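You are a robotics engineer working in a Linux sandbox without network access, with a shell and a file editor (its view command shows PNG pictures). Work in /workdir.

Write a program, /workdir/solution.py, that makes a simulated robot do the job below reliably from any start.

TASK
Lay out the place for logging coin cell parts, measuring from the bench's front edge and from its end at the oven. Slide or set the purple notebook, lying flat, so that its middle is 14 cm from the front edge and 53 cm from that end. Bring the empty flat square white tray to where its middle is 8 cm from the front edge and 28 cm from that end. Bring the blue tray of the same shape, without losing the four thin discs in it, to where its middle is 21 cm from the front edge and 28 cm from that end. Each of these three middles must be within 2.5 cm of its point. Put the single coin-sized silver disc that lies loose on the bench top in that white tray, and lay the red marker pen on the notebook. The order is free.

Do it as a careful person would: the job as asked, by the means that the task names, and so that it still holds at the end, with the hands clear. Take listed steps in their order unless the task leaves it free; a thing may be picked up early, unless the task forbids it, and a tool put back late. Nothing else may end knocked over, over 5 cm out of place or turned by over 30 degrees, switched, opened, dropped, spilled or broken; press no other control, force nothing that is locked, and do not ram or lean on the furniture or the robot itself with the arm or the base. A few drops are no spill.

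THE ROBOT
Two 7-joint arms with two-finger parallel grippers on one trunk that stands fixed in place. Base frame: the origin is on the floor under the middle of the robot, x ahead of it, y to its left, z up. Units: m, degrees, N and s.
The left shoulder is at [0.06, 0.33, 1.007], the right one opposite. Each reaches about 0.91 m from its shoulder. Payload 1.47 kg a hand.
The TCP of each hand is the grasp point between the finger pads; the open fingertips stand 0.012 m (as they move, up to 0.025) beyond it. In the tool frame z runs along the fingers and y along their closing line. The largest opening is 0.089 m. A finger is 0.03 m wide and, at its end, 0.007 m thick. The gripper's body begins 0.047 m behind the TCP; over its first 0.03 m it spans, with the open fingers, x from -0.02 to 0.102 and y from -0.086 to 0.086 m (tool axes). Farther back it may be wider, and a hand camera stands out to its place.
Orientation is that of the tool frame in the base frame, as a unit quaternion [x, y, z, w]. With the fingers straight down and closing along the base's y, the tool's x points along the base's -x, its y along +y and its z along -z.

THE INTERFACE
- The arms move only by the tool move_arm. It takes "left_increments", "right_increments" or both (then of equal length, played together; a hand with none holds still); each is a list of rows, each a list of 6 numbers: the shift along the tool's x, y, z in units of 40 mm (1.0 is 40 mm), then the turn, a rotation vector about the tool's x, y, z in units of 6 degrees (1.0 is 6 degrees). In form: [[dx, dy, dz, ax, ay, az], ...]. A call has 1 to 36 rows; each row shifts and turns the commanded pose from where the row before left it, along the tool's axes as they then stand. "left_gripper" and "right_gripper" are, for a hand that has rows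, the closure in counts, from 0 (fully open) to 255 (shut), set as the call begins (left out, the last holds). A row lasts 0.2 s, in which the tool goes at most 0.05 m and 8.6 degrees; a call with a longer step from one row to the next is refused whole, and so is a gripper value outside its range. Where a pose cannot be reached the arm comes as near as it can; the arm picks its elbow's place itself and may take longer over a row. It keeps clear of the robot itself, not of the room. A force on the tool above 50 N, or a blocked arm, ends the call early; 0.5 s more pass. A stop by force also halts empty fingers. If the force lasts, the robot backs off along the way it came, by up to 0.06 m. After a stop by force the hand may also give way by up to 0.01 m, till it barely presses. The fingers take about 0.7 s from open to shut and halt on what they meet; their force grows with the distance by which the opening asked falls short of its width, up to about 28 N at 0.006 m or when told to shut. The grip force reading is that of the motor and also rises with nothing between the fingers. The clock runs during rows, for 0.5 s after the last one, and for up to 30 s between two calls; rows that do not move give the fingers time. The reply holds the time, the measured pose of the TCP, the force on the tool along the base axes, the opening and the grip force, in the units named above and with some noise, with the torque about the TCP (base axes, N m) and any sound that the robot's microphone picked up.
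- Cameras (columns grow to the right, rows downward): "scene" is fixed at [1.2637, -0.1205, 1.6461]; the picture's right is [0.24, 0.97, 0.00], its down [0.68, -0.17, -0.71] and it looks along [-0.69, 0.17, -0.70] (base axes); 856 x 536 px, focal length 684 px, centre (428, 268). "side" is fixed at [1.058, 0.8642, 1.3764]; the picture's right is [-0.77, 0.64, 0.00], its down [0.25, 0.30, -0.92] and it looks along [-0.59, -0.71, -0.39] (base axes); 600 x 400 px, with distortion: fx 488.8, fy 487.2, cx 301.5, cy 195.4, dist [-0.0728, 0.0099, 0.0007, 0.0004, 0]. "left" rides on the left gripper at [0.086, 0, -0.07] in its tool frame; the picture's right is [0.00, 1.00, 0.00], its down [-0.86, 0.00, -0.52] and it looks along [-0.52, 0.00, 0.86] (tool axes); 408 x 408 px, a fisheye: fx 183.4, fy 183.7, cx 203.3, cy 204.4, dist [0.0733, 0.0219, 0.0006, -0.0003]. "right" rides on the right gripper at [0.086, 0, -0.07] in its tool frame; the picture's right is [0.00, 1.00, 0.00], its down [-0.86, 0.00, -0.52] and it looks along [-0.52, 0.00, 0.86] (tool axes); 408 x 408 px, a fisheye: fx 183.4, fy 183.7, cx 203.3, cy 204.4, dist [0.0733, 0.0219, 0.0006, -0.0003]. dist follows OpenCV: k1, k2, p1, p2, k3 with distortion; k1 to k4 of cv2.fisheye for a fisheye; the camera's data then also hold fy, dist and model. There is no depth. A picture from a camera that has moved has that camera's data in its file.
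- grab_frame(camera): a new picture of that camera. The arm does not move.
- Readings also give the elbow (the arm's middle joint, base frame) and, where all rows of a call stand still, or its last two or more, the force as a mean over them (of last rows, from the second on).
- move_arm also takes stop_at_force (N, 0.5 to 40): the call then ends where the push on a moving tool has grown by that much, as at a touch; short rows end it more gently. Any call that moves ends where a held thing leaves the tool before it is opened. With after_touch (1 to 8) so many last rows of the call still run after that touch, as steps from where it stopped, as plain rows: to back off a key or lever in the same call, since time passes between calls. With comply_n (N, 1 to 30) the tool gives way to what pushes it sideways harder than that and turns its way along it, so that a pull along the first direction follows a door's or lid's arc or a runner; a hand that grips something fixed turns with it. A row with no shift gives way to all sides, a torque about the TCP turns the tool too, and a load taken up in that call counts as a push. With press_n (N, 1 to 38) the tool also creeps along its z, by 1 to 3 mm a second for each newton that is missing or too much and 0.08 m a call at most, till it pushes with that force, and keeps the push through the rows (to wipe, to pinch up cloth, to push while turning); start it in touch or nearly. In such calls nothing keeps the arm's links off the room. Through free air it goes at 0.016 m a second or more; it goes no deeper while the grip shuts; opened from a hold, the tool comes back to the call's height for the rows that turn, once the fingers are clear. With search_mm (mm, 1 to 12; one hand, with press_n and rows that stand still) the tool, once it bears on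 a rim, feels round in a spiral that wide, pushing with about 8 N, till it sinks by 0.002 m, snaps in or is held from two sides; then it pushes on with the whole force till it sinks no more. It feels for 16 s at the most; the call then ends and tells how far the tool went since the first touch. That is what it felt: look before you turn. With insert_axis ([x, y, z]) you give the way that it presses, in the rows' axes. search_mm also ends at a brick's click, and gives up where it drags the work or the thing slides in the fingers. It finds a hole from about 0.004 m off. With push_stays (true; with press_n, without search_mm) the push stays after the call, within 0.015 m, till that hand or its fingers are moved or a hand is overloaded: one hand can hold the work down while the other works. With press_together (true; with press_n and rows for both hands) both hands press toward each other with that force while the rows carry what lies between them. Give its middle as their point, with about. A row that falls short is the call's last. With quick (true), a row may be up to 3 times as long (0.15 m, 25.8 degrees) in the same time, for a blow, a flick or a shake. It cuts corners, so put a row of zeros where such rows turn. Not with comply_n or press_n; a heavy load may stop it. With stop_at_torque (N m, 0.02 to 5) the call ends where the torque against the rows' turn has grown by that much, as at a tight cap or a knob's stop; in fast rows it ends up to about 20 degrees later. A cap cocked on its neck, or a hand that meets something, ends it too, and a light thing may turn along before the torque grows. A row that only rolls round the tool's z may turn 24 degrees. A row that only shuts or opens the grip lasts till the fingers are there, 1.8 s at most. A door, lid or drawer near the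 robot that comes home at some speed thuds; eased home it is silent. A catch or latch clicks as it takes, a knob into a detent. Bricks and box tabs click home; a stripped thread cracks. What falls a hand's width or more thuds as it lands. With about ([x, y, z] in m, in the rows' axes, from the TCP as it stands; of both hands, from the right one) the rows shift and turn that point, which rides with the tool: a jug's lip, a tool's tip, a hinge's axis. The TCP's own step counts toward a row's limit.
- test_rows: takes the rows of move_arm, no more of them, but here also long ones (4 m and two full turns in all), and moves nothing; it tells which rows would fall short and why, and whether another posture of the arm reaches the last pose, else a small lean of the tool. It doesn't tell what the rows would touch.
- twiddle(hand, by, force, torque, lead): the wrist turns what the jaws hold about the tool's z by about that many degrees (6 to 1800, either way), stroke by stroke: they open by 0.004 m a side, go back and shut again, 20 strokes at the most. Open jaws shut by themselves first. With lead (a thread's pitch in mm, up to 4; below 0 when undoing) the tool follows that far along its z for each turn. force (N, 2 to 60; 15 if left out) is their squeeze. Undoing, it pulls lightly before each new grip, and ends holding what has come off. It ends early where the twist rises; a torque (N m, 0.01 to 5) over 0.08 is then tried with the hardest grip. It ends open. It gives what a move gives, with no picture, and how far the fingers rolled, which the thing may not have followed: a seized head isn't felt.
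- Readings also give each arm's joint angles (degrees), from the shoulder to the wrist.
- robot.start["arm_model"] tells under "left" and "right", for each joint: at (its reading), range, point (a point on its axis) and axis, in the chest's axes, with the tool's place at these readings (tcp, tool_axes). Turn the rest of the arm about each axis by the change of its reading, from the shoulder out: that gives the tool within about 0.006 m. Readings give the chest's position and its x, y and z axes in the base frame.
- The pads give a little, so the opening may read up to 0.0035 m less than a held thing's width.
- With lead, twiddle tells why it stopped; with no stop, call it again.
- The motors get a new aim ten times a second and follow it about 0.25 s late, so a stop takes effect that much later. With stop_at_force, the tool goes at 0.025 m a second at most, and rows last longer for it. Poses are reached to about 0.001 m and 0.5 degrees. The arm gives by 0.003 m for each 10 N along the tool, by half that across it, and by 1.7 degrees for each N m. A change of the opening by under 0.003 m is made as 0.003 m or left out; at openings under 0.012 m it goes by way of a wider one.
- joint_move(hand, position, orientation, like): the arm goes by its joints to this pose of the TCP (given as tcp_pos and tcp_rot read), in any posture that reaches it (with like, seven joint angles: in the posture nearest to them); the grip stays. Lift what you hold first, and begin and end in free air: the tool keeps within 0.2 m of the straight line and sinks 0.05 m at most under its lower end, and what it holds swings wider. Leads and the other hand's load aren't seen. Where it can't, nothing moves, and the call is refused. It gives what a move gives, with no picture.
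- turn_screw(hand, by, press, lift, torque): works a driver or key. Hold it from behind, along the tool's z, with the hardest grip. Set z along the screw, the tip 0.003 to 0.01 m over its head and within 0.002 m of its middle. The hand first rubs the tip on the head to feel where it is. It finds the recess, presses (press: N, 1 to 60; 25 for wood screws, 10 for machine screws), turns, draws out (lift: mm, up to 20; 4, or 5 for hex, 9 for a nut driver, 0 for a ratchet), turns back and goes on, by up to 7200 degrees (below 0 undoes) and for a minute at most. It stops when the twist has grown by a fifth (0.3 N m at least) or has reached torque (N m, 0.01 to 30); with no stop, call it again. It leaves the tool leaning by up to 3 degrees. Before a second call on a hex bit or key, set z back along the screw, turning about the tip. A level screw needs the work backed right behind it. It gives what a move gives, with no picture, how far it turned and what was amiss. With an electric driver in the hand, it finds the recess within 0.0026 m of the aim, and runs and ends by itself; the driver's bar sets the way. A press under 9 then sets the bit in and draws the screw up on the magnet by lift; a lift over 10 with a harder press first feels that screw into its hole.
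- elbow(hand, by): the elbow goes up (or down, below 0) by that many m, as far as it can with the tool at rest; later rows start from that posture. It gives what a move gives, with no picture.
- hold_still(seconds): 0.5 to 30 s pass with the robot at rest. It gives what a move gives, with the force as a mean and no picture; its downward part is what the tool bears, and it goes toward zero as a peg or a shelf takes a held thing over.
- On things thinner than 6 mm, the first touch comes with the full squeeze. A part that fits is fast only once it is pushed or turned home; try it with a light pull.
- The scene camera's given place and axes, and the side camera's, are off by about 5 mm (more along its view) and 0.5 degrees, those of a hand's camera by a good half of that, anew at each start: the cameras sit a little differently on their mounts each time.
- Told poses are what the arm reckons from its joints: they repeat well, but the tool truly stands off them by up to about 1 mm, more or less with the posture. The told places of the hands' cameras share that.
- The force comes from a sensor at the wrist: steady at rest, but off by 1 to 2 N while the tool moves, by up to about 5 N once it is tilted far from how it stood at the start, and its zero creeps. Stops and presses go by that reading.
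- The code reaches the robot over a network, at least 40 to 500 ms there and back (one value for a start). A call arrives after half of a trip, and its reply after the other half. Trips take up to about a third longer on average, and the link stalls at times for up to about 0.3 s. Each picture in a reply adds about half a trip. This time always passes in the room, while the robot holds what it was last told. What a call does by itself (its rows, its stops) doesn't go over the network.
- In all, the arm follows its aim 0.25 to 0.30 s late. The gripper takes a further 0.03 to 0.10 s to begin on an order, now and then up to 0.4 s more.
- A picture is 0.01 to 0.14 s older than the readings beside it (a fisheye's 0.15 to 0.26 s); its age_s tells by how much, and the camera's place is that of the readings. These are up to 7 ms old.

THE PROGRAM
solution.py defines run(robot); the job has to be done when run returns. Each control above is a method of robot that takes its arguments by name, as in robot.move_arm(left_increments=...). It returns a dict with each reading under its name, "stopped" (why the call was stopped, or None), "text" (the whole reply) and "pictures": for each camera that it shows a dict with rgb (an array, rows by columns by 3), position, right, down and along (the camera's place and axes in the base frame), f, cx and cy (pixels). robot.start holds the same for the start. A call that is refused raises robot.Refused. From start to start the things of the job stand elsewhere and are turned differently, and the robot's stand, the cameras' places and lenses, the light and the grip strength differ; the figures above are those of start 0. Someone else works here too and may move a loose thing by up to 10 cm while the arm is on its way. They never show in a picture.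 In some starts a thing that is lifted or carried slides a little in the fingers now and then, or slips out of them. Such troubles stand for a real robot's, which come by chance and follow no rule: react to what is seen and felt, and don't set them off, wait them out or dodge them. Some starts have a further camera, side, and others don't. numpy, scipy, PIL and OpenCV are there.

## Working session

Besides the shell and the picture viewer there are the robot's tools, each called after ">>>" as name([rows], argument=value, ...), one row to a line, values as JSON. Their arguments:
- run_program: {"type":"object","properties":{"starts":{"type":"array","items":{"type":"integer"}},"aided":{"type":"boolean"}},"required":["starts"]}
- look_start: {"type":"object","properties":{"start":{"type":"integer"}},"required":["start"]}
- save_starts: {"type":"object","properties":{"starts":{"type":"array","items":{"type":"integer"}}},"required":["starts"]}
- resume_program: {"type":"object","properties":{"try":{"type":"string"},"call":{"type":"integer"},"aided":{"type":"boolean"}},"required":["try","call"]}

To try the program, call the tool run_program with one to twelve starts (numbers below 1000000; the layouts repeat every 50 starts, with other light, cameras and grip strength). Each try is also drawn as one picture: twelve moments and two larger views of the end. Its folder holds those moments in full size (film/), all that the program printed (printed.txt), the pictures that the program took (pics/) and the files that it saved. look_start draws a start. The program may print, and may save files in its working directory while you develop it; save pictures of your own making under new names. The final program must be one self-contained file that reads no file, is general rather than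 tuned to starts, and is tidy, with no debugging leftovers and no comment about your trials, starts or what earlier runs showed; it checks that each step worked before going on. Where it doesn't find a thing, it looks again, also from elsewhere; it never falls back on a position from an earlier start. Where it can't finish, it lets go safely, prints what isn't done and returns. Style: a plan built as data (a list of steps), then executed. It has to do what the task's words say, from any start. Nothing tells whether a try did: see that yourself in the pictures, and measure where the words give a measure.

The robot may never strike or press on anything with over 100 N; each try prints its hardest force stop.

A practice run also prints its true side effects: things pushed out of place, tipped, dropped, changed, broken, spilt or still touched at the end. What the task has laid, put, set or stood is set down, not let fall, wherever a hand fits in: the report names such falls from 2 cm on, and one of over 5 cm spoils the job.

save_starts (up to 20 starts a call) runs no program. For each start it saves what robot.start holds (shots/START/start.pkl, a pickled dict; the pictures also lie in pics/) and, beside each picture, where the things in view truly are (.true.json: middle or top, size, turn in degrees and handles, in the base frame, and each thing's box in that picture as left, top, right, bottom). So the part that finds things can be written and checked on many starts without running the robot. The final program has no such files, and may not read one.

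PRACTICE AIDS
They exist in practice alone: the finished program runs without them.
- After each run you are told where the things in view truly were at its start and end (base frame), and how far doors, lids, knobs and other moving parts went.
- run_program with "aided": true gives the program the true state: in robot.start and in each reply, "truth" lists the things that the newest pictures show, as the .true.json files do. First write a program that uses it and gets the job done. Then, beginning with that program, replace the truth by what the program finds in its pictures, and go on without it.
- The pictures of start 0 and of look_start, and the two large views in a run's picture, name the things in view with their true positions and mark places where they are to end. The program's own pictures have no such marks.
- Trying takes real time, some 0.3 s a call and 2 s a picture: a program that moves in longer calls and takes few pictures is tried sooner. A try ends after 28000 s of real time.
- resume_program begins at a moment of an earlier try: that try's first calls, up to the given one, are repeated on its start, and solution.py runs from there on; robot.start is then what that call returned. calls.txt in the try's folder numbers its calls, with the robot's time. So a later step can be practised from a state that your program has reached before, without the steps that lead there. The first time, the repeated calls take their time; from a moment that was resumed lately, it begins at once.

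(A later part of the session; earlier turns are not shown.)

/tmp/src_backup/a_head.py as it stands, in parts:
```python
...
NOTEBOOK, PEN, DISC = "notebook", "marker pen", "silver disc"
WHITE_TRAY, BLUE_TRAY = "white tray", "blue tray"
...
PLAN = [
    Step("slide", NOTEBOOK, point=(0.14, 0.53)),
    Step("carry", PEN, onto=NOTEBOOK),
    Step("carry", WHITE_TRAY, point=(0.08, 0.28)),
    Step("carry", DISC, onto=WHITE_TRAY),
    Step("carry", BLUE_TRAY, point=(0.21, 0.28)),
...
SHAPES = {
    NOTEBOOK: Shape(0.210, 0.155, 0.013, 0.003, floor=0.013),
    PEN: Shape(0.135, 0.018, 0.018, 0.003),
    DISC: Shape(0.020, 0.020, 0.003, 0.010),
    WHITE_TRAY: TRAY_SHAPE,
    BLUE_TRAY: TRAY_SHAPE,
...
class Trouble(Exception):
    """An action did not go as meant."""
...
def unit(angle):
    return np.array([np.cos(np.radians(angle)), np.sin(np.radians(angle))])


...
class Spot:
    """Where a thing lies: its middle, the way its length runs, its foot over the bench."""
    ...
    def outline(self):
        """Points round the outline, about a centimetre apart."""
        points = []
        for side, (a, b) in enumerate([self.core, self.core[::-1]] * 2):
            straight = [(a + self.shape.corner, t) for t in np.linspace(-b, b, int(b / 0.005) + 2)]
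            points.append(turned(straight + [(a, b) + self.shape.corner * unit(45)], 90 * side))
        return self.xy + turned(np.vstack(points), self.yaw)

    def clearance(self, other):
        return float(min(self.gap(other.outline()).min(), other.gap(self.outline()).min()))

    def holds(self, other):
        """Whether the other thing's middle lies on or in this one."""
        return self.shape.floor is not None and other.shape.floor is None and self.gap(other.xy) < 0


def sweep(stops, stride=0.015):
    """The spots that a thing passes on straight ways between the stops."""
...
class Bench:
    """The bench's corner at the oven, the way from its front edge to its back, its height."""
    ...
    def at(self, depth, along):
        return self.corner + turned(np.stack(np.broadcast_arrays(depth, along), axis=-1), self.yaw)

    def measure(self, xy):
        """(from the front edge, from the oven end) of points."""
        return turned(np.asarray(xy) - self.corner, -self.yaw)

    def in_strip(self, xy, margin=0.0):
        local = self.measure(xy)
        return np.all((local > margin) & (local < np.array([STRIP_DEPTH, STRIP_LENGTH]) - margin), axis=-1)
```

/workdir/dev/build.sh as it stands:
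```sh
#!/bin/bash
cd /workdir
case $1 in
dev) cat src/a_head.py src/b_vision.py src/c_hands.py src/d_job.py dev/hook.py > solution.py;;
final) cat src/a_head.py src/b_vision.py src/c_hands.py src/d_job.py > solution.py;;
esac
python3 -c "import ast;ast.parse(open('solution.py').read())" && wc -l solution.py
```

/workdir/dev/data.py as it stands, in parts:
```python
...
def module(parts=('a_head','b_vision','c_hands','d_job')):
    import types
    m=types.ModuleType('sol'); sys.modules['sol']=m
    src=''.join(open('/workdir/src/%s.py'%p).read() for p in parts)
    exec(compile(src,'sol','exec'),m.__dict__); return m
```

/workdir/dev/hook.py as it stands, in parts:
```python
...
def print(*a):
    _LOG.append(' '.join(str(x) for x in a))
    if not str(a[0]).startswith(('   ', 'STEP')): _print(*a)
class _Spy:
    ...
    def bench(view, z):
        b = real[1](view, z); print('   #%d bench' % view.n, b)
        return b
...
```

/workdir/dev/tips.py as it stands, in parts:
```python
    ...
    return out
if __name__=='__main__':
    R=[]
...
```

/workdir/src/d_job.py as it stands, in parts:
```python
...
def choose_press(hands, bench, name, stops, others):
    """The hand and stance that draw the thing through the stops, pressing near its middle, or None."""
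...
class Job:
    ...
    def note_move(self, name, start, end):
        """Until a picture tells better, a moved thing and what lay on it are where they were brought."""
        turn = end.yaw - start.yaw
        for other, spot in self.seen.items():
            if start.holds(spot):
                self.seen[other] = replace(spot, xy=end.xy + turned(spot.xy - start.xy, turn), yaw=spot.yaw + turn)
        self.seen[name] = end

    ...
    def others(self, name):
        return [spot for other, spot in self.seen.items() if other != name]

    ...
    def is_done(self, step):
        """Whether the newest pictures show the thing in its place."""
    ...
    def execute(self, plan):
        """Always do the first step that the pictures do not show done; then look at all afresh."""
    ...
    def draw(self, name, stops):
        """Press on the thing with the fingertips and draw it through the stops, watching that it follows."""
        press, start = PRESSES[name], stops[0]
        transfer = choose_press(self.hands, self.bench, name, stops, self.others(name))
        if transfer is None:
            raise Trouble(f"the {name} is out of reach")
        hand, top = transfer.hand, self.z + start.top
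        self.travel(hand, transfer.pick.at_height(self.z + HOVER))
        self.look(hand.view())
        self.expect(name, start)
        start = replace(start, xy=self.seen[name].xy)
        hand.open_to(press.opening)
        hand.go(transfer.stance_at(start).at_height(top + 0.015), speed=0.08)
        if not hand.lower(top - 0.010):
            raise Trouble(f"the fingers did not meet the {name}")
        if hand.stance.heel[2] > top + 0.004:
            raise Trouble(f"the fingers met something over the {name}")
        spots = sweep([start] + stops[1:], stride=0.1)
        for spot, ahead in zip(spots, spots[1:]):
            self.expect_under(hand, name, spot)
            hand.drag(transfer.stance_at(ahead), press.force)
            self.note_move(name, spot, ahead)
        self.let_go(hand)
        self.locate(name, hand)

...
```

View /workdir/runs/018_start33/film.png

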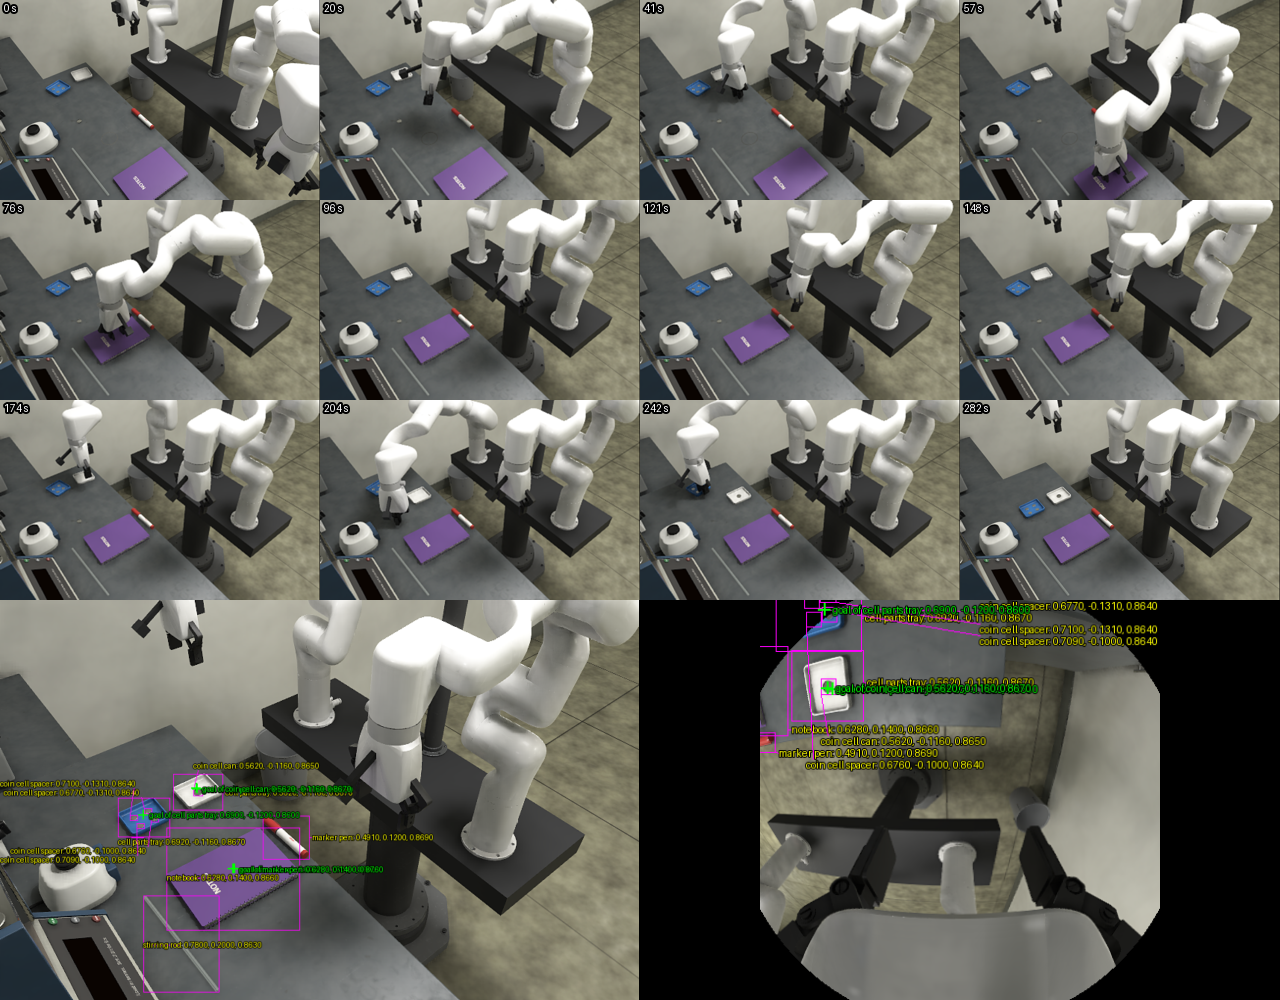

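```bash
cd /workdir; cp solution.py /tmp/final_v1.py; ls runs/018_start32 runs/018_start32/pics | head -60; sed -n 20,70p runs/018_start32/calls.txt | cut -c1-220
```

```text
runs/018_start32:
calls.txt
film
film.png
pics
printed.txt
solution.py

runs/018_start32/pics:
000_left.json
000_left.png
000_right.json
000_right.png
000_scene.json
000_scene.png
000_side.json
000_side.png
005_right.json
005_right.png
007_right.json
007_right.png
010_right.json
010_right.png
014_left.json
014_left.png
016_left.json
016_left.png
020_right.json
020_right.png
030_left.json
030_left.png
032_left.json
032_left.png
037_left.json
037_left.png
042_left.json
042_left.png
045_left.json
045_left.png
047_left.json
047_left.png
052_left.json
052_left.png
060_left.json
060_left.png
062_left.json
062_left.png
065_left.json
065_left.png
070_left.json
070_left.png
073_left.json
073_left.png
077_left.json
077_left.png
081_left.json
081_left.png
090_left.json
090_left.png
093_left.json
20 41.0 s move_arm
21 43.6 s move_arm
22 46.5 s move_arm
23 46.7 s grab_frame
24 50.3 s move_arm
25 50.5 s grab_frame
26 53.1 s move_arm
27 54.3 s move_arm
28 56.7 s move_arm
29 57.0 s grab_frame
30 58.4 s move_arm
31 59.7 s move_arm
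32 62.7 s move_arm
33 63.0 s grab_frame
34 64.7 s move_arm
35 64.9 s grab_frame
36 68.9 s move_arm
37 69.2 s grab_frame
38 71.1 s move_arm
39 72.2 s move_arm
40 74.5 s move_arm
41 74.8 s grab_frame
42 76.3 s move_arm
43 77.6 s move_arm
44 78.9 s move_arm
45 80.3 s move_arm
46 83.5 s move_arm
47 83.7 s grab_frame
48 85.3 s move_arm
49 85.5 s grab_frame
50 89.3 s move_arm
51 89.6 s grab_frame
52 91.4 s move_arm
53 92.6 s move_arm
54 95.0 s move_arm
55 95.3 s grab_frame
56 96.8 s move_arm
57 98.3 s move_arm
58 98.6 s grab_frame
59 100.1 s move_arm
60 103.9 s move_arm
61 104.1 s grab_frame
62 105.7 s move_arm
63 109.5 s move_arm
64 109.7 s grab_frame
65 111.3 s move_arm
66 115.1 s move_arm
67 116.3 s move_arm
68 117.3 s move_arm
69 118.7 s move_arm
70 122.4 s move_arm
```

```bash
cd /workdir; python3 - <<'E'
from PIL import Image
import glob
fs=sorted(glob.glob('runs/018_start32/pics/0[3-7]*_left.png'))
print([f.split('/')[-1] for f in fs])
W=Image.new('RGB',(408*4,408*3))
for i,f in enumerate(fs[1:13]): W.paste(Image.open(f),((i%4)*408,(i//4)*408))
W.save('dev/m1.png')
E
ls shots | tr '\n' ' '; ls shots/1; python3 - <<'E'
import json,glob,numpy as np
for s in range(30):
    T={}
    tr=[]
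    for f in glob.glob(f'/workdir/shots/{s}/**/*.true.json',recursive=True):
        d=json.load(open(f)); d=d if isinstance(d,list) else d.get('things',d)
        for t in d:
            if t['name']=='cell parts tray':
                if not any(np.allclose(t['centre'],u['centre']) for u in tr): tr.append(t)
            else: T[t['name']]=t
    if 'front strip of the bench' not in T: print(s,'?'); continue
    b=T['front strip of the bench']; c=np.array((b.get('top') or b.get('centre'))[:2])-(0.14,1.05)
    out=[]
    for t in [T.get('notebook'),T.get('marker pen'),T.get('coin cell can')]+tr:
        if t: p=np.array(t['centre'][:2])-c; out.append('%s %.2f %.2f %4.0f'%(t['name'][:4],p[0],p[1],t['yaw']))
    print(s,c.round(2),' | '.join(out))
E
```

```text
['030_left.png', '032_left.png', '037_left.png', '042_left.png', '045_left.png', '047_left.png', '052_left.png', '060_left.png', '062_left.png', '065_left.png', '070_left.png', '073_left.png', '077_left.png']
0 1 10 11 12 13 14 15 16 17 18 19 2 20 21 22 23 24 25 26 27 28 29 3 4 5 6 7 8 9 pics
start.pkl
0 [ 0.48 -0.45] note 0.09 0.76  -90 | mark 0.13 0.40   -1 | coin 0.26 0.39   43 | cell 0.04 0.18  154 | cell 0.24 0.16   46
1 [ 0.53 -0.4 ] note 0.12 0.92  -90 | mark 0.16 0.37   -3 | coin 0.26 0.39   82 | cell 0.08 0.19  115 | cell 0.23 0.17 -101
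2 [ 0.53 -0.4 ] note 0.15 0.92  -90 | mark 0.08 0.39  -15 | coin 0.24 0.40   -9 | cell 0.08 0.18  -88 | cell 0.24 0.18  111
3 [ 0.43 -0.45] note 0.08 0.83  -90 | mark 0.14 0.36 -179 | coin 0.17 0.20   10 | cell 0.15 0.13  168 | cell 0.26 0.17   -5
4 [ 0.43 -0.35] note 0.13 0.68  -90 | mark 0.08 0.39  -15 | coin 0.21 0.36  178 | cell 0.10 0.10  -22 | cell 0.22 0.12   80
5 [ 0.43 -0.4 ] note 0.16 0.62  -90 | mark 0.08 0.39  -15 | coin 0.20 0.38  -90 | cell 0.05 0.15 -147 | cell 0.22 0.11   62
6 [ 0.48 -0.4 ] note 0.09 0.84  -90 | mark 0.08 0.39  -15 | coin 0.26 0.38  134 | cell 0.08 0.13 -170 | cell 0.22 0.17  144
7 [ 0.53 -0.35] note 0.15 0.75  -90 | mark 0.08 0.39  -15 | coin 0.24 0.36  104 | cell 0.10 0.18 -175 | cell 0.22 0.16 -163
8 [ 0.53 -0.4 ] note 0.09 0.74  -90 | mark 0.06 0.38 -179 | coin 0.19 0.35  -16 | cell 0.05 0.11   60 | cell 0.25 0.12   -1
9 [ 0.48 -0.4 ] note 0.17 0.67  -90 | mark 0.08 0.39  -15 | coin 0.19 0.39  160 | cell 0.08 0.19  -29 | cell 0.27 0.14  143
10 [ 0.48 -0.45] note 0.08 0.78  -90 | mark 0.08 0.39  -15 | coin 0.18 0.38  120 | cell 0.11 0.10  -79 | cell 0.23 0.12  -21
11 [ 0.48 -0.4 ] note 0.15 0.63  -90 | mark 0.10 0.40    3 | coin 0.27 0.40  -41 | cell 0.09 0.20  -71 | cell 0.22 0.18   11
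12 [ 0.43 -0.4 ] note 0.17 0.79  -90 | mark 0.08 0.39  -15 | coin 0.01 0.54  -74 | cell 0.07 0.12  145 | cell 0.20 0.15  177
13 [ 0.48 -0.45] note 0.18 0.83  -90 | mark 0.06 0.38  178 | coin 0.26 0.38  -19 | cell 0.06 0.19 -126 | cell 0.21 0.14  -43
14 [ 0.48 -0.45] note 0.16 0.84  -90 | mark 0.11 0.39  175 | coin 0.23 0.37 -147 | cell 0.05 0.18  -55 | cell 0.26 0.13 -119
15 [ 0.43 -0.4 ] note 0.09 0.63  -90 | mark 0.06 0.35  179 | coin 0.24 0.38  -43 | cell 0.08 0.16  -90 | cell 0.20 0.19 -175
16 [ 0.48 -0.35] note 0.13 0.91  -90 | mark 0.08 0.39  -15 | coin 0.23 0.35 -159 | cell 0.09 0.12   69 | cell 0.20 0.16  -90
17 [ 0.48 -0.4 ] note 0.11 0.82  -90 | mark 0.07 0.38  160 | coin 0.19 0.39  -58 | cell 0.04 0.13  -94 | cell 0.23 0.12  167
18 [ 0.43 -0.4 ] note 0.11 0.69  -90 | mark 0.08 0.39  -15 | coin 0.24 0.36  129 | cell 0.08 0.18  147 | cell 0.20 0.20   -4
19 [ 0.48 -0.35] note 0.10 0.85  -90 | mark 0.06 0.38 -164 | coin 0.24 0.38  -39 | cell 0.05 0.18 -176 | cell 0.21 0.15   18
20 [ 0.48 -0.35] note 0.15 0.92  -90 | mark 0.08 0.39  -15 | coin 0.23 0.37   78 | cell 0.06 0.12  102 | cell 0.24 0.12   42
21 [ 0.43 -0.4 ] note 0.16 0.88  -90 | mark 0.08 0.39  -15 | coin 0.18 0.36  156 | cell 0.12 0.15   75 | cell 0.25 0.13  -18
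22 [ 0.53 -0.35] note 0.08 0.57  -90 | mark 0.16 0.35    2 | coin 0.25 0.35  101 | cell 0.07 0.19  103 | cell 0.27 0.17   98
23 [ 0.48 -0.35] note 0.14 0.77  -90 | mark 0.08 0.39  -15 | coin 0.25 0.38 -180 | cell 0.06 0.15 -114 | cell 0.18 0.11  -35
24 [ 0.53 -0.4 ] note 0.07 0.79  -90 | mark 0.01 0.48   90 | coin 0.26 0.40   15 | cell 0.10 0.12  134 | cell 0.24 0.13   50
25 [ 0.48 -0.45] note 0.08 0.64  -90 | mark 0.08 0.39  -15 | coin 0.18 0.37   49 | cell 0.05 0.15  -29 | cell 0.21 0.18  -98
26 [ 0.53 -0.4 ] note 0.12 0.65  -90 | mark 0.08 0.39  -15 | coin 0.26 0.39   12 | cell 0.06 0.18   11 | cell 0.21 0.19   -6
27 [ 0.43 -0.45] note 0.15 0.88  -90 | mark 0.12 0.40  174 | coin 0.27 0.43  -50 | cell 0.07 0.18  138 | cell 0.23 0.15   62
28 [ 0.43 -0.45] note 0.16 0.75  -90 | mark 0.06 0.39   -7 | coin 0.24 0.37 -112 | cell 0.05 0.14 -174 | cell 0.22 0.14 -142
29 [ 0.48 -0.4 ] note 0.17 0.73  -90 | mark 0.08 0.39  -15 | coin 0.24 0.38   25 | cell 0.06 0.19  108 | cell 0.21 0.14   55
```

View /workdir/dev/m1.png

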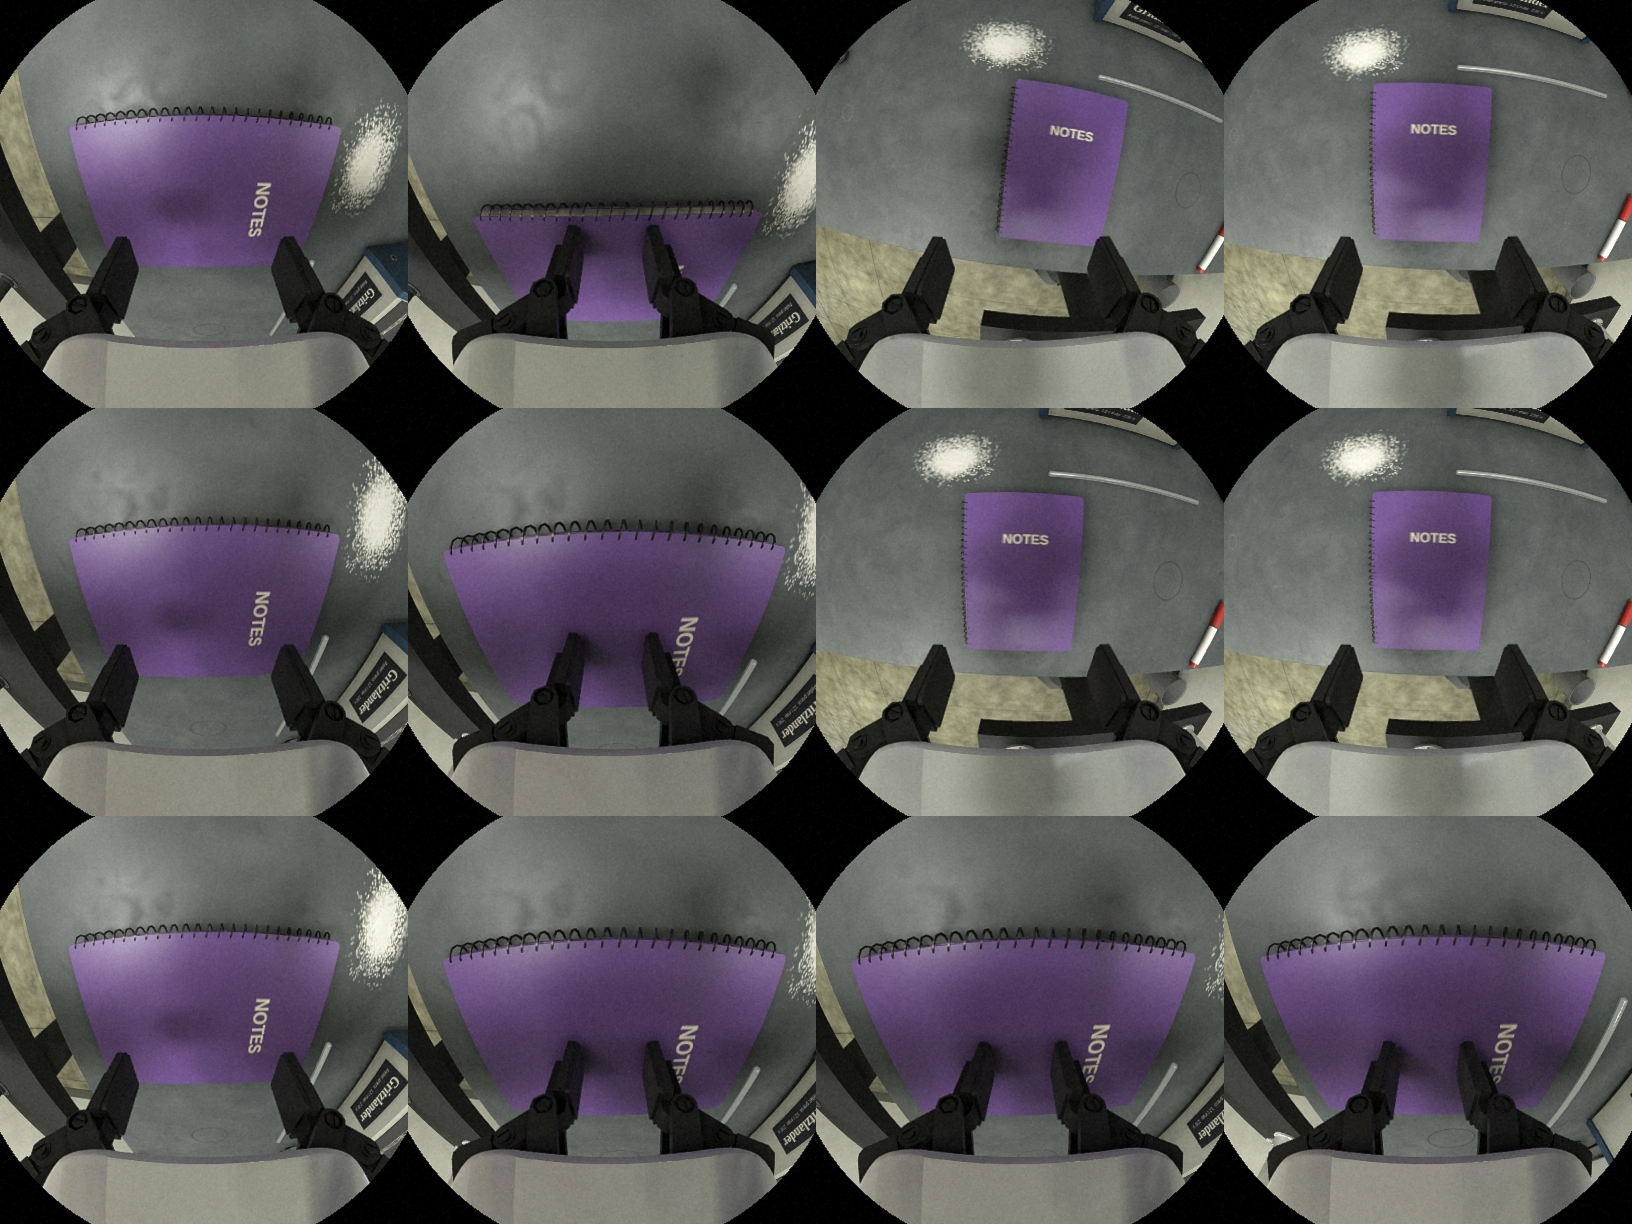

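```bash
cd /workdir; dev/build.sh dev
```

```text
1357 solution.py
```

>>> run_program(starts=[32], aided=true)

```text
start 32: the program ran to its end; ended at 233 s after 140 calls; force stops 0; side effects: none; picture: runs/019_start32/film.png
truly, at the start (base frame, m): notebook middle [0.64, 0.411, 0.866], turned -90.0 degrees; front strip of the bench top [0.62, 0.65, 0.86], turned -90.0 degrees; cell parts tray middle [0.535, -0.201, 0.867], turned 153.0 degrees; cell parts tray middle [0.696, -0.25, 0.867], turned 140.0 degrees; coin cell can middle [0.712, -0.033, 0.861], turned -175.0 degrees; marker pen middle [0.56, -0.015, 0.869], turned -15.0 degrees; coin cell spacer middle [0.674, -0.251, 0.864], turned 140.0 degrees; coin cell spacer middle [0.694, -0.227, 0.864], turned 140.0 degrees
truly, at the end (base frame, m): notebook middle [0.624, 0.138, 0.866], turned -92.0 degrees; front strip of the bench top [0.62, 0.65, 0.86], turned -90.0 degrees; cell parts tray middle [0.563, -0.117, 0.867], turned -180.0 degrees; cell parts tray middle [0.691, -0.118, 0.867], turned -180.0 degrees; coin cell can middle [0.564, -0.115, 0.865], turned 177.0 degrees; marker pen middle [0.628, 0.135, 0.882], turned -1.0 degrees; coin cell spacer middle [0.676, -0.133, 0.864], turned -180.0 degrees; coin cell spacer middle [0.675, -0.102, 0.864], turned -180.0 degrees; coin cell spacer middle [0.709, -0.133, 0.864], turned -180.0 degrees; coin cell spacer middle [0.708, -0.102, 0.864], turned -180.0 degrees; stirring rod middle [0.78, 0.2, 0.863], turned -88.0 degrees
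truly, parts that move: mixer cup slides from 0 (shut) to 3 (open) mm: -0 at the start, -0 to -0 on the way, -0 at the end; stirrer plate heat dial turns from 270 (shut) to 0 (open) degrees: 270 at the start, 270 to 270 on the way, 270 at the end; stirrer plate stir dial turns from 0 (shut) to 180 (open) degrees: 0 at the start, 0 to 0 on the way, 0 at the end; top bench unit drawer slides from 0 (shut) to 475 (open) mm: 0 at the start, 0 to 0 on the way, 0 at the end; pellet press power button slides from 0 (shut) to 2 (open) mm: -0 at the start, -0 to -0 on the way, -0 at the end; pellet press release button slides from 0 (shut) to 2 (open) mm: -0 at the start, -0 to -0 on the way, -0 at the end; pellet press start button slides from 0 (shut) to 2 (open) mm: -0 at the start, -0 to -0 on the way, -0 at the end; pellet press guard door turns from 0 (shut) to 115 (open) degrees: 0 at the start, 0 to 0 on the way, 0 at the end
silver disc: the right hand has no proper hold (opening 0.0000 m)
Done: everything is in its place.
```

```bash
cd /workdir; cat > solution.py <<'E'
def run(robot):
    print({k: v for k, v in robot.start.items() if k.startswith(("left_tcp_pos", "left_wrist", "stopped", "time"))})
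    print([t for t in robot.start.get("truth") or [] if t["name"] == "notebook"])
E
grep -h "'press_n': 10" runs/01[679]_*/log.txt | grep -E " n([2-9]|1[0-9]) " | sed -E 's/.*F (\[[^]]*\]).*/\1/' | python3 -c "
import sys,numpy as np
F=np.array([eval(l) for l in sys.stdin]); print(len(F),F.min(0),F.max(0))"; grep -h "'stop_at_force': 15" runs/01[679]_*/log.txt | grep -c "force on the tool"
```

```text
168 [-5.6 -3.9  7.6] [ 3.9  4.9 13.1]
0
```

>>> resume_program(try="018_start32", call=42, aided=true)

```text
start 32: the program ran to its end; ended at 76 s after 0 calls; force stops 0; side effects: notebook is still touched; picture: runs/020_start32/film.png
truly, at the start (base frame, m): notebook middle [0.64, 0.411, 0.866], turned -90.0 degrees; front strip of the bench top [0.62, 0.65, 0.86], turned -90.0 degrees; cell parts tray middle [0.535, -0.201, 0.867], turned 153.0 degrees; cell parts tray middle [0.696, -0.25, 0.867], turned 140.0 degrees; coin cell can middle [0.712, -0.033, 0.861], turned -175.0 degrees; marker pen middle [0.56, -0.015, 0.869], turned -15.0 degrees; coin cell spacer middle [0.674, -0.251, 0.864], turned 140.0 degrees; coin cell spacer middle [0.694, -0.227, 0.864], turned 140.0 degrees
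truly, at the end (base frame, m): notebook middle [0.644, 0.356, 0.866], turned -89.0 degrees; front strip of the bench top [0.62, 0.65, 0.86], turned -90.0 degrees; cell parts tray middle [0.535, -0.201, 0.867], turned 153.0 degrees; cell parts tray middle [0.696, -0.25, 0.867], turned 140.0 degrees; coin cell can middle [0.712, -0.033, 0.861], turned -175.0 degrees; marker pen middle [0.56, -0.015, 0.869], turned -15.0 degrees; stirring rod middle [0.78, 0.2, 0.863], turned -88.0 degrees; pellet die middle [0.94, 0.46, 0.88], turned -90.0 degrees; pellet press power button middle [0.88, 0.145, 0.955], slid to -0.0 (shut 0.0, open 0.002); coin cell spacer middle [0.674, -0.251, 0.864], turned 140.0 degrees; pellet press release button middle [0.907, 0.145, 0.976], slid to -0.0 (shut 0.0, open 0.002); coin cell spacer middle [0.699, -0.272, 0.864], turned 140.0 degrees; coin cell spacer middle [0.694, -0.227, 0.864], turned 140.0 degrees; coin cell spacer middle [0.719, -0.249, 0.864], turned 140.0 degrees; pellet press start button middle [0.935, 0.145, 0.998], slid to -0.0 (shut 0.0, open 0.002); die punch middle [1.02, 0.4, 0.885], turned -90.0 degrees
truly, parts that move: mixer cup slides from 0 (shut) to 3 (open) mm: -0 at the start, -0 to -0 on the way, -0 at the end; stirrer plate heat dial turns from 270 (shut) to 0 (open) degrees: 270 at the start, 270 to 270 on the way, 270 at the end; stirrer plate stir dial turns from 0 (shut) to 180 (open) degrees: 0 at the start, 0 to 0 on the way, 0 at the end; top bench unit drawer slides from 0 (shut) to 475 (open) mm: 0 at the start, 0 to 0 on the way, 0 at the end; pellet press power button slides from 0 (shut) to 2 (open) mm: -0 at the start, -0 to -0 on the way, -0 at the end; pellet press release button slides from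 0 (shut) to 2 (open) mm: -0 at the start, -0 to -0 on the way, -0 at the end; pellet press start button slides from 0 (shut) to 2 (open) mm: -0 at the start, -0 to -0 on the way, -0 at the end; pellet press guard door turns from 0 (shut) to 115 (open) degrees: 0 at the start, 0 to 0 on the way, 0 at the end
{'stopped': None, 'time_s': 76.3, 'left_tcp_pos': [0.6417, 0.3556, 0.8963], 'left_wrist_force': [-3.6, 0.1, 10.5], 'left_wrist_torque': [-0.15, 0.2, -0.02]}
[{'name': 'notebook', 'centre': [0.644, 0.356, 0.866], 'size': [0.155, 0.21, 0.013], 'yaw': -89.0, 'tilt': 0, 'foot_top_z': [0.86, 0.873]}]
```

>>> resume_program(try="018_start32", call=43, aided=true)

```text
start 32: the program ran to its end; ended at 78 s after 0 calls; force stops 0; side effects: notebook is still touched; picture: runs/021_start32/film.png
truly, at the start (base frame, m): notebook middle [0.64, 0.411, 0.866], turned -90.0 degrees; front strip of the bench top [0.62, 0.65, 0.86], turned -90.0 degrees; cell parts tray middle [0.535, -0.201, 0.867], turned 153.0 degrees; cell parts tray middle [0.696, -0.25, 0.867], turned 140.0 degrees; coin cell can middle [0.712, -0.033, 0.861], turned -175.0 degrees; marker pen middle [0.56, -0.015, 0.869], turned -15.0 degrees; coin cell spacer middle [0.674, -0.251, 0.864], turned 140.0 degrees; coin cell spacer middle [0.694, -0.227, 0.864], turned 140.0 degrees
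truly, at the end (base frame, m): notebook middle [0.64, 0.355, 0.866], turned -89.0 degrees; front strip of the bench top [0.62, 0.65, 0.86], turned -90.0 degrees; cell parts tray middle [0.535, -0.201, 0.867], turned 153.0 degrees; cell parts tray middle [0.696, -0.25, 0.867], turned 140.0 degrees; coin cell can middle [0.712, -0.033, 0.861], turned -175.0 degrees; marker pen middle [0.56, -0.015, 0.869], turned -15.0 degrees; stirring rod middle [0.78, 0.2, 0.863], turned -88.0 degrees; pellet die middle [0.94, 0.46, 0.88], turned -90.0 degrees; pellet press power button middle [0.88, 0.145, 0.955], slid to -0.0 (shut 0.0, open 0.002); coin cell spacer middle [0.674, -0.251, 0.864], turned 140.0 degrees; coin cell spacer middle [0.699, -0.272, 0.864], turned 140.0 degrees; pellet press release button middle [0.907, 0.145, 0.976], slid to -0.0 (shut 0.0, open 0.002); coin cell spacer middle [0.694, -0.227, 0.864], turned 140.0 degrees; coin cell spacer middle [0.719, -0.249, 0.864], turned 140.0 degrees; pellet press start button middle [0.935, 0.145, 0.998], slid to -0.0 (shut 0.0, open 0.002); pellet press guard door middle [0.961, 0.221, 1.1], turned to 0.0 degrees (shut 0.0, open 115.0)
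truly, parts that move: pellet press power button slides from 0 (shut) to 2 (open) mm: -0 at the start, -0 to -0 on the way, -0 at the end; pellet press release button slides from 0 (shut) to 2 (open) mm: -0 at the start, -0 to -0 on the way, -0 at the end; pellet press start button slides from 0 (shut) to 2 (open) mm: -0 at the start, -0 to -0 on the way, -0 at the end; pellet press guard door turns from 0 (shut) to 115 (open) degrees: 0 at the start, 0 to 0 on the way, 0 at the end
{'stopped': 'stopped in row 2 (left hand): the held thing left the tool; the commanded pose is now the measured one', 'time_s': 77.6, 'left_tcp_pos': [0.6398, 0.3557, 0.8967], 'left_wrist_force': [-0.5, 0.1, 1.5], 'left_wrist_torque': [0.05, -0.05, -0.02], 'stopped in row 2 (left hand)': 'the held thing left the tool; the commanded pose is now the measured one'}
[{'name': 'notebook', 'centre': [0.64, 0.355, 0.866], 'size': [0.155, 0.21, 0.013], 'yaw': -89.0, 'tilt': 0, 'foot_top_z': [0.86, 0.873]}]
```

```bash
cd /workdir; nproc; cat > dev/plantest.py <<'E'
"""Planner-only test: no pictures, no physics. Random layouts, shifts and slips; counts dead ends."""
import sys, pickle, collections, io, contextlib, multiprocessing as mp, os
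os.environ['OMP_NUM_THREADS']='1'
src=''.join(open('/workdir/src/'+f).read() for f in ('a_head.py','b_vision.py','c_hands.py','d_job.py'))
import types
S=types.ModuleType('S'); sys.modules['S']=S; exec(compile(src,'solution','exec'),S.__dict__)
globals().update({k:v for k,v in S.__dict__.items() if not k.startswith('__')})
st=pickle.load(open('/workdir/shots/0/start.pkl','rb')); st['pictures']={}
class R:
    start=st
    class Refused(Exception): pass
for m in ('go','lower','rise','open_to','view','drag'): setattr(Hand,m,lambda *a,**k:None)
def layout(rng,bench):
    def free(T,s,room): return all(s.clearance(o)>room for o in T.values())
    while True:
        T={}; U=rng.uniform
        def put(name,f,room=0.01):
            for _ in range(200):
                d,a,y=f(); s=Spot(SHAPES[name],bench.at(d,a),y)
                if free(T,s,room): T[name]=s; return True
        sp=rng.choice(['none','pen_edge','disc_edge','disc_any','pen_any','white_any','blue_any'])
        ok=put(NOTEBOOK,lambda:(U(.07,.18),U(.57,.93),0))
        ok=ok and put(WHITE_TRAY,(lambda:(U(.045,.25),U(.06,.6),U(-180,180))) if sp=='white_any' else lambda:(U(.035,.15),U(.09,.2),U(-180,180)))
        ok=ok and put(BLUE_TRAY,(lambda:(U(.045,.25),U(.06,.6),U(-180,180))) if sp=='blue_any' else lambda:(U(.18,.27),U(.1,.2),U(-180,180)))
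        ok=ok and put(PEN,{'pen_edge':lambda:(U(.01,.016),U(.1,.7),rng.choice([90,-90])+U(-3,3)),'pen_any':lambda:(U(.05,.22),U(.1,.7),U(-180,180))}.get(sp,lambda:(U(.06,.16),U(.35,.40),rng.choice([0,180])+U(-20,20))))
        ok=ok and put(DISC,{'disc_edge':lambda:(U(.011,.017),U(.1,.7),0),'disc_any':lambda:(U(.03,.28),U(.05,.7),0)}.get(sp,lambda:(U(.18,.275),U(.35,.43),0)))
        if ok: return T,sp
class J(Job):
    def setup(s,seed):
        s.rng=rng=np.random.default_rng(seed)
        s.bench=Bench(np.array([rng.choice([.43,.48,.53]),rng.choice([-.35,-.4,-.45])]),0.0,.86)
        s.seen,s.special=layout(rng,s.bench); s.start=dict(s.seen); s.trace=[]
        s.shifts=rng.choice([0,1,1,2]); s.slips=rng.choice([0,1,2]); s.n=0
    def desc(s,T): return ' | '.join('%s %.3f %.3f %.0f'%(k[:4],*s.bench.measure(v.xy),v.yaw) for k,v in T.items())
    def locate(s,name,hand=None): return s.seen[name]
    def survey(s,a): pass
    def let_go(s,h): pass
    def look(s,*a): return {}
    def maybe_shift(s,name):
        if s.shifts and s.rng.random()<0.25 and s.seen[name].foot==0:
            o=s.seen[name]
            for _ in range(50):
                n=replace(o,xy=o.xy+s.rng.uniform(.03,.1)*unit(s.rng.uniform(0,360)),yaw=o.yaw+s.rng.uniform(-10,10))
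                d,a=s.bench.measure(n.xy)
                if min(d,a)>0.02 and s.bench.measure(n.outline())[:,0].max()<0.305 and all(p.clearance(q)>0.003 for p in sweep([o,n])[1:] for q in s.others(name) if not o.holds(q)):
                    s.shifts-=1; s.note_move(name,o,n); s.trace.append('shift '+s.desc({name:n})); raise Trouble('shifted')
    def hover_over(s,name,t): s.maybe_shift(name)
    def take(s,name,t):
        s.n+=1; s.trace.append('take %s -> %.3f %.3f'%(name,*s.bench.measure(t.end.xy)))
        if s.slips and s.rng.random()<0.25:
            for _ in range(20):
                u=s.rng.random(); n=replace(t.start,xy=t.start.xy+u*(t.end.xy-t.start.xy)+s.rng.normal(0,.003,2),yaw=t.start.yaw+u*(t.end.yaw-t.start.yaw),foot=0.0)
                if s.bench.in_strip(n.xy,0.01) and all(n.clearance(q)>0 for q in s.others(name) if not t.start.holds(q)):
                    s.slips-=1; s.note_move(name,t.start,n); s.trace.append('slip '+s.desc({name:n})); raise Trouble('slipped')
    def set_down(s,name,t):
        s.note_move(name,t.start,replace(t.end,xy=t.end.xy+s.rng.normal(0,.002,2)))
    def draw(s,name,stops):
        if choose_press(s.hands,s.bench,name,stops,s.others(name)) is None: raise Trouble(f'the {name} is out of reach')
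        s.maybe_shift(name); s.n+=1
        e=stops[-1]; e=replace(e,xy=e.xy+s.rng.normal(0,.004,2),yaw=e.yaw+s.rng.normal(0,3))
        s.note_move(name,stops[0],e); s.trace.append('draw '+s.desc({name:e}))
def one(seed):
    j=J(R()); j.setup(seed); out=io.StringIO()
    with contextlib.redirect_stdout(out): j.execute(PLAN)
    bad=[st.thing for st in PLAN if not j.is_done(st)]
    msgs=collections.Counter(l for l in out.getvalue().split('\n') if l and not l.endswith(('shifted','slipped')))
    return dict(seed=seed,bad=bad,sp=j.special,n=j.n,msgs=dict(msgs),corner=j.bench.corner,start=j.desc(j.start),end=j.desc(j.seen),trace=j.trace)
if __name__=='__main__':
    seeds=range(int(sys.argv[1]),int(sys.argv[2])) if len(sys.argv)==3 else [int(x) for x in sys.argv[1].split(',')]
    with mp.Pool(min(8,os.cpu_count())) as p: res=p.map(one,seeds,chunksize=1)
    pickle.dump(res,open('/tmp/plantest.pkl','wb'))
    bad=[r for r in res if r['bad']]
    print(len(bad),'of',len(res),'dead ends;',collections.Counter(str(r['sp']) for r in bad),'; moves',sorted(collections.Counter(r['n'] for r in res).items()))
    for r in bad[:12]:
        print(r['seed'],r['sp'],r['corner'],r['bad'],r['msgs']); print('   S',r['start']); print('   E',r['end']); print('   T','; '.join(r['trace'][:8])[:400])
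E
time timeout 550 python3 dev/plantest.py 0 120
```

```text
2
6 of 120 dead ends; Counter({'disc_any': 5, 'disc_edge': 1}) ; moves [(5, 21), (6, 39), (7, 37), (8, 21), (9, 1), (10, 1)]
23 disc_edge [ 0.43 -0.45] ['marker pen'] {'marker pen: there is no free place on the bench': 11}
   S note 0.084 0.611 0 | whit 0.110 0.184 -107 | blue 0.217 0.135 -157 | mark 0.105 0.365 176 | silv 0.014 0.510 0
   E note 0.139 0.529 -2 | whit 0.081 0.280 -90 | blue 0.208 0.279 -90 | mark 0.124 0.440 177 | silv 0.084 0.283 0
   T take silver disc -> 0.170 0.410; draw note 0.139 0.529 -2; take marker pen -> 0.139 0.529; slip mark 0.124 0.440 177; take white tray -> 0.080 0.280; take silver disc -> 0.081 0.280; take blue tray -> 0.210 0.280
26 disc_any [ 0.53 -0.4 ] ['notebook'] {'notebook: there is no free place on the bench': 12}
   S note 0.077 0.827 0 | whit 0.129 0.150 48 | blue 0.230 0.185 -59 | mark 0.150 0.362 17 | silv 0.212 0.656 0
   E note 0.077 0.827 0 | whit 0.083 0.282 90 | blue 0.211 0.278 -90 | mark 0.082 0.826 0 | silv 0.081 0.280 1
   T take marker pen -> 0.077 0.827; slip mark 0.093 0.695 5; take marker pen -> 0.077 0.827; take white tray -> 0.080 0.280; slip whit 0.094 0.232 74; take white tray -> 0.080 0.280; draw silv 0.062 0.471 1; take silver disc -> 0.083 0.282
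47 disc_any [ 0.43 -0.45] ['notebook'] {'notebook: there is no free place on the bench': 12}
   S note 0.121 0.607 0 | whit 0.146 0.125 -108 | blue 0.257 0.151 -115 | mark 0.135 0.390 182 | silv 0.235 0.447 0
   E note 0.121 0.607 0 | whit 0.079 0.277 -90 | blue 0.209 0.282 -90 | mark 0.121 0.609 180 | silv 0.077 0.274 -2
   T take marker pen -> 0.121 0.607; take white tray -> 0.080 0.280; slip whit 0.114 0.211 -98; take white tray -> 0.080 0.280; draw silv 0.206 0.443 -2; take silver disc -> 0.079 0.277; take blue tray -> 0.210 0.280
67 disc_any [ 0.53 -0.4 ] ['notebook'] {'notebook: there is no free place on the bench': 12}
   S note 0.127 0.677 0 | whit 0.104 0.137 -69 | blue 0.257 0.197 79 | mark 0.094 0.369 -11 | silv 0.114 0.511 0
   E note 0.127 0.677 0 | whit 0.081 0.282 -90 | blue 0.208 0.278 90 | mark 0.126 0.678 0 | silv 0.081 0.278 6
   T take marker pen -> 0.127 0.677; take white tray -> 0.080 0.280; shift silv 0.082 0.571 7; draw silv 0.051 0.468 6; take silver disc -> 0.081 0.282; take blue tray -> 0.210 0.280
71 disc_any [ 0.53 -0.35] ['notebook'] {'notebook: there is no free place on the bench': 12}
   S note 0.154 0.799 0 | whit 0.058 0.095 8 | blue 0.198 0.159 -166 | mark 0.141 0.369 173 | silv 0.196 0.642 0
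   E note 0.154 0.799 0 | whit 0.082 0.281 -0 | blue 0.208 0.280 -180 | mark 0.153 0.799 180 | silv 0.079 0.281 -2
   T take marker pen -> 0.154 0.799; shift whit 0.074 0.147 12; take white tray -> 0.080 0.280; draw silv 0.049 0.430 -2; take silver disc -> 0.082 0.281; take blue tray -> 0.210 0.280
83 disc_any [ 0.53 -0.35] ['notebook'] {'notebook: there is no free place on the bench': 12}
   S note 0.139 0.681 0 | whit 0.074 0.117 140 | blue 0.217 0.137 34 | mark 0.109 0.378 8 | silv 0.136 0.449 0
   E note 0.139 0.681 0 | whit 0.077 0.281 180 | blue 0.212 0.282 -0 | mark 0.140 0.681 0 | silv 0.077 0.279 0
   T take marker pen -> 0.139 0.681; take white tray -> 0.080 0.280; slip whit 0.079 0.163 150; take white tray -> 0.080 0.280; take silver disc -> 0.077 0.281; shift blue 0.200 0.108 25; take blue tray -> 0.210 0.280; slip blue 0.207 0.245 4
real	5m53.181s
user	11m41.814s
sys	0m0.151s
```

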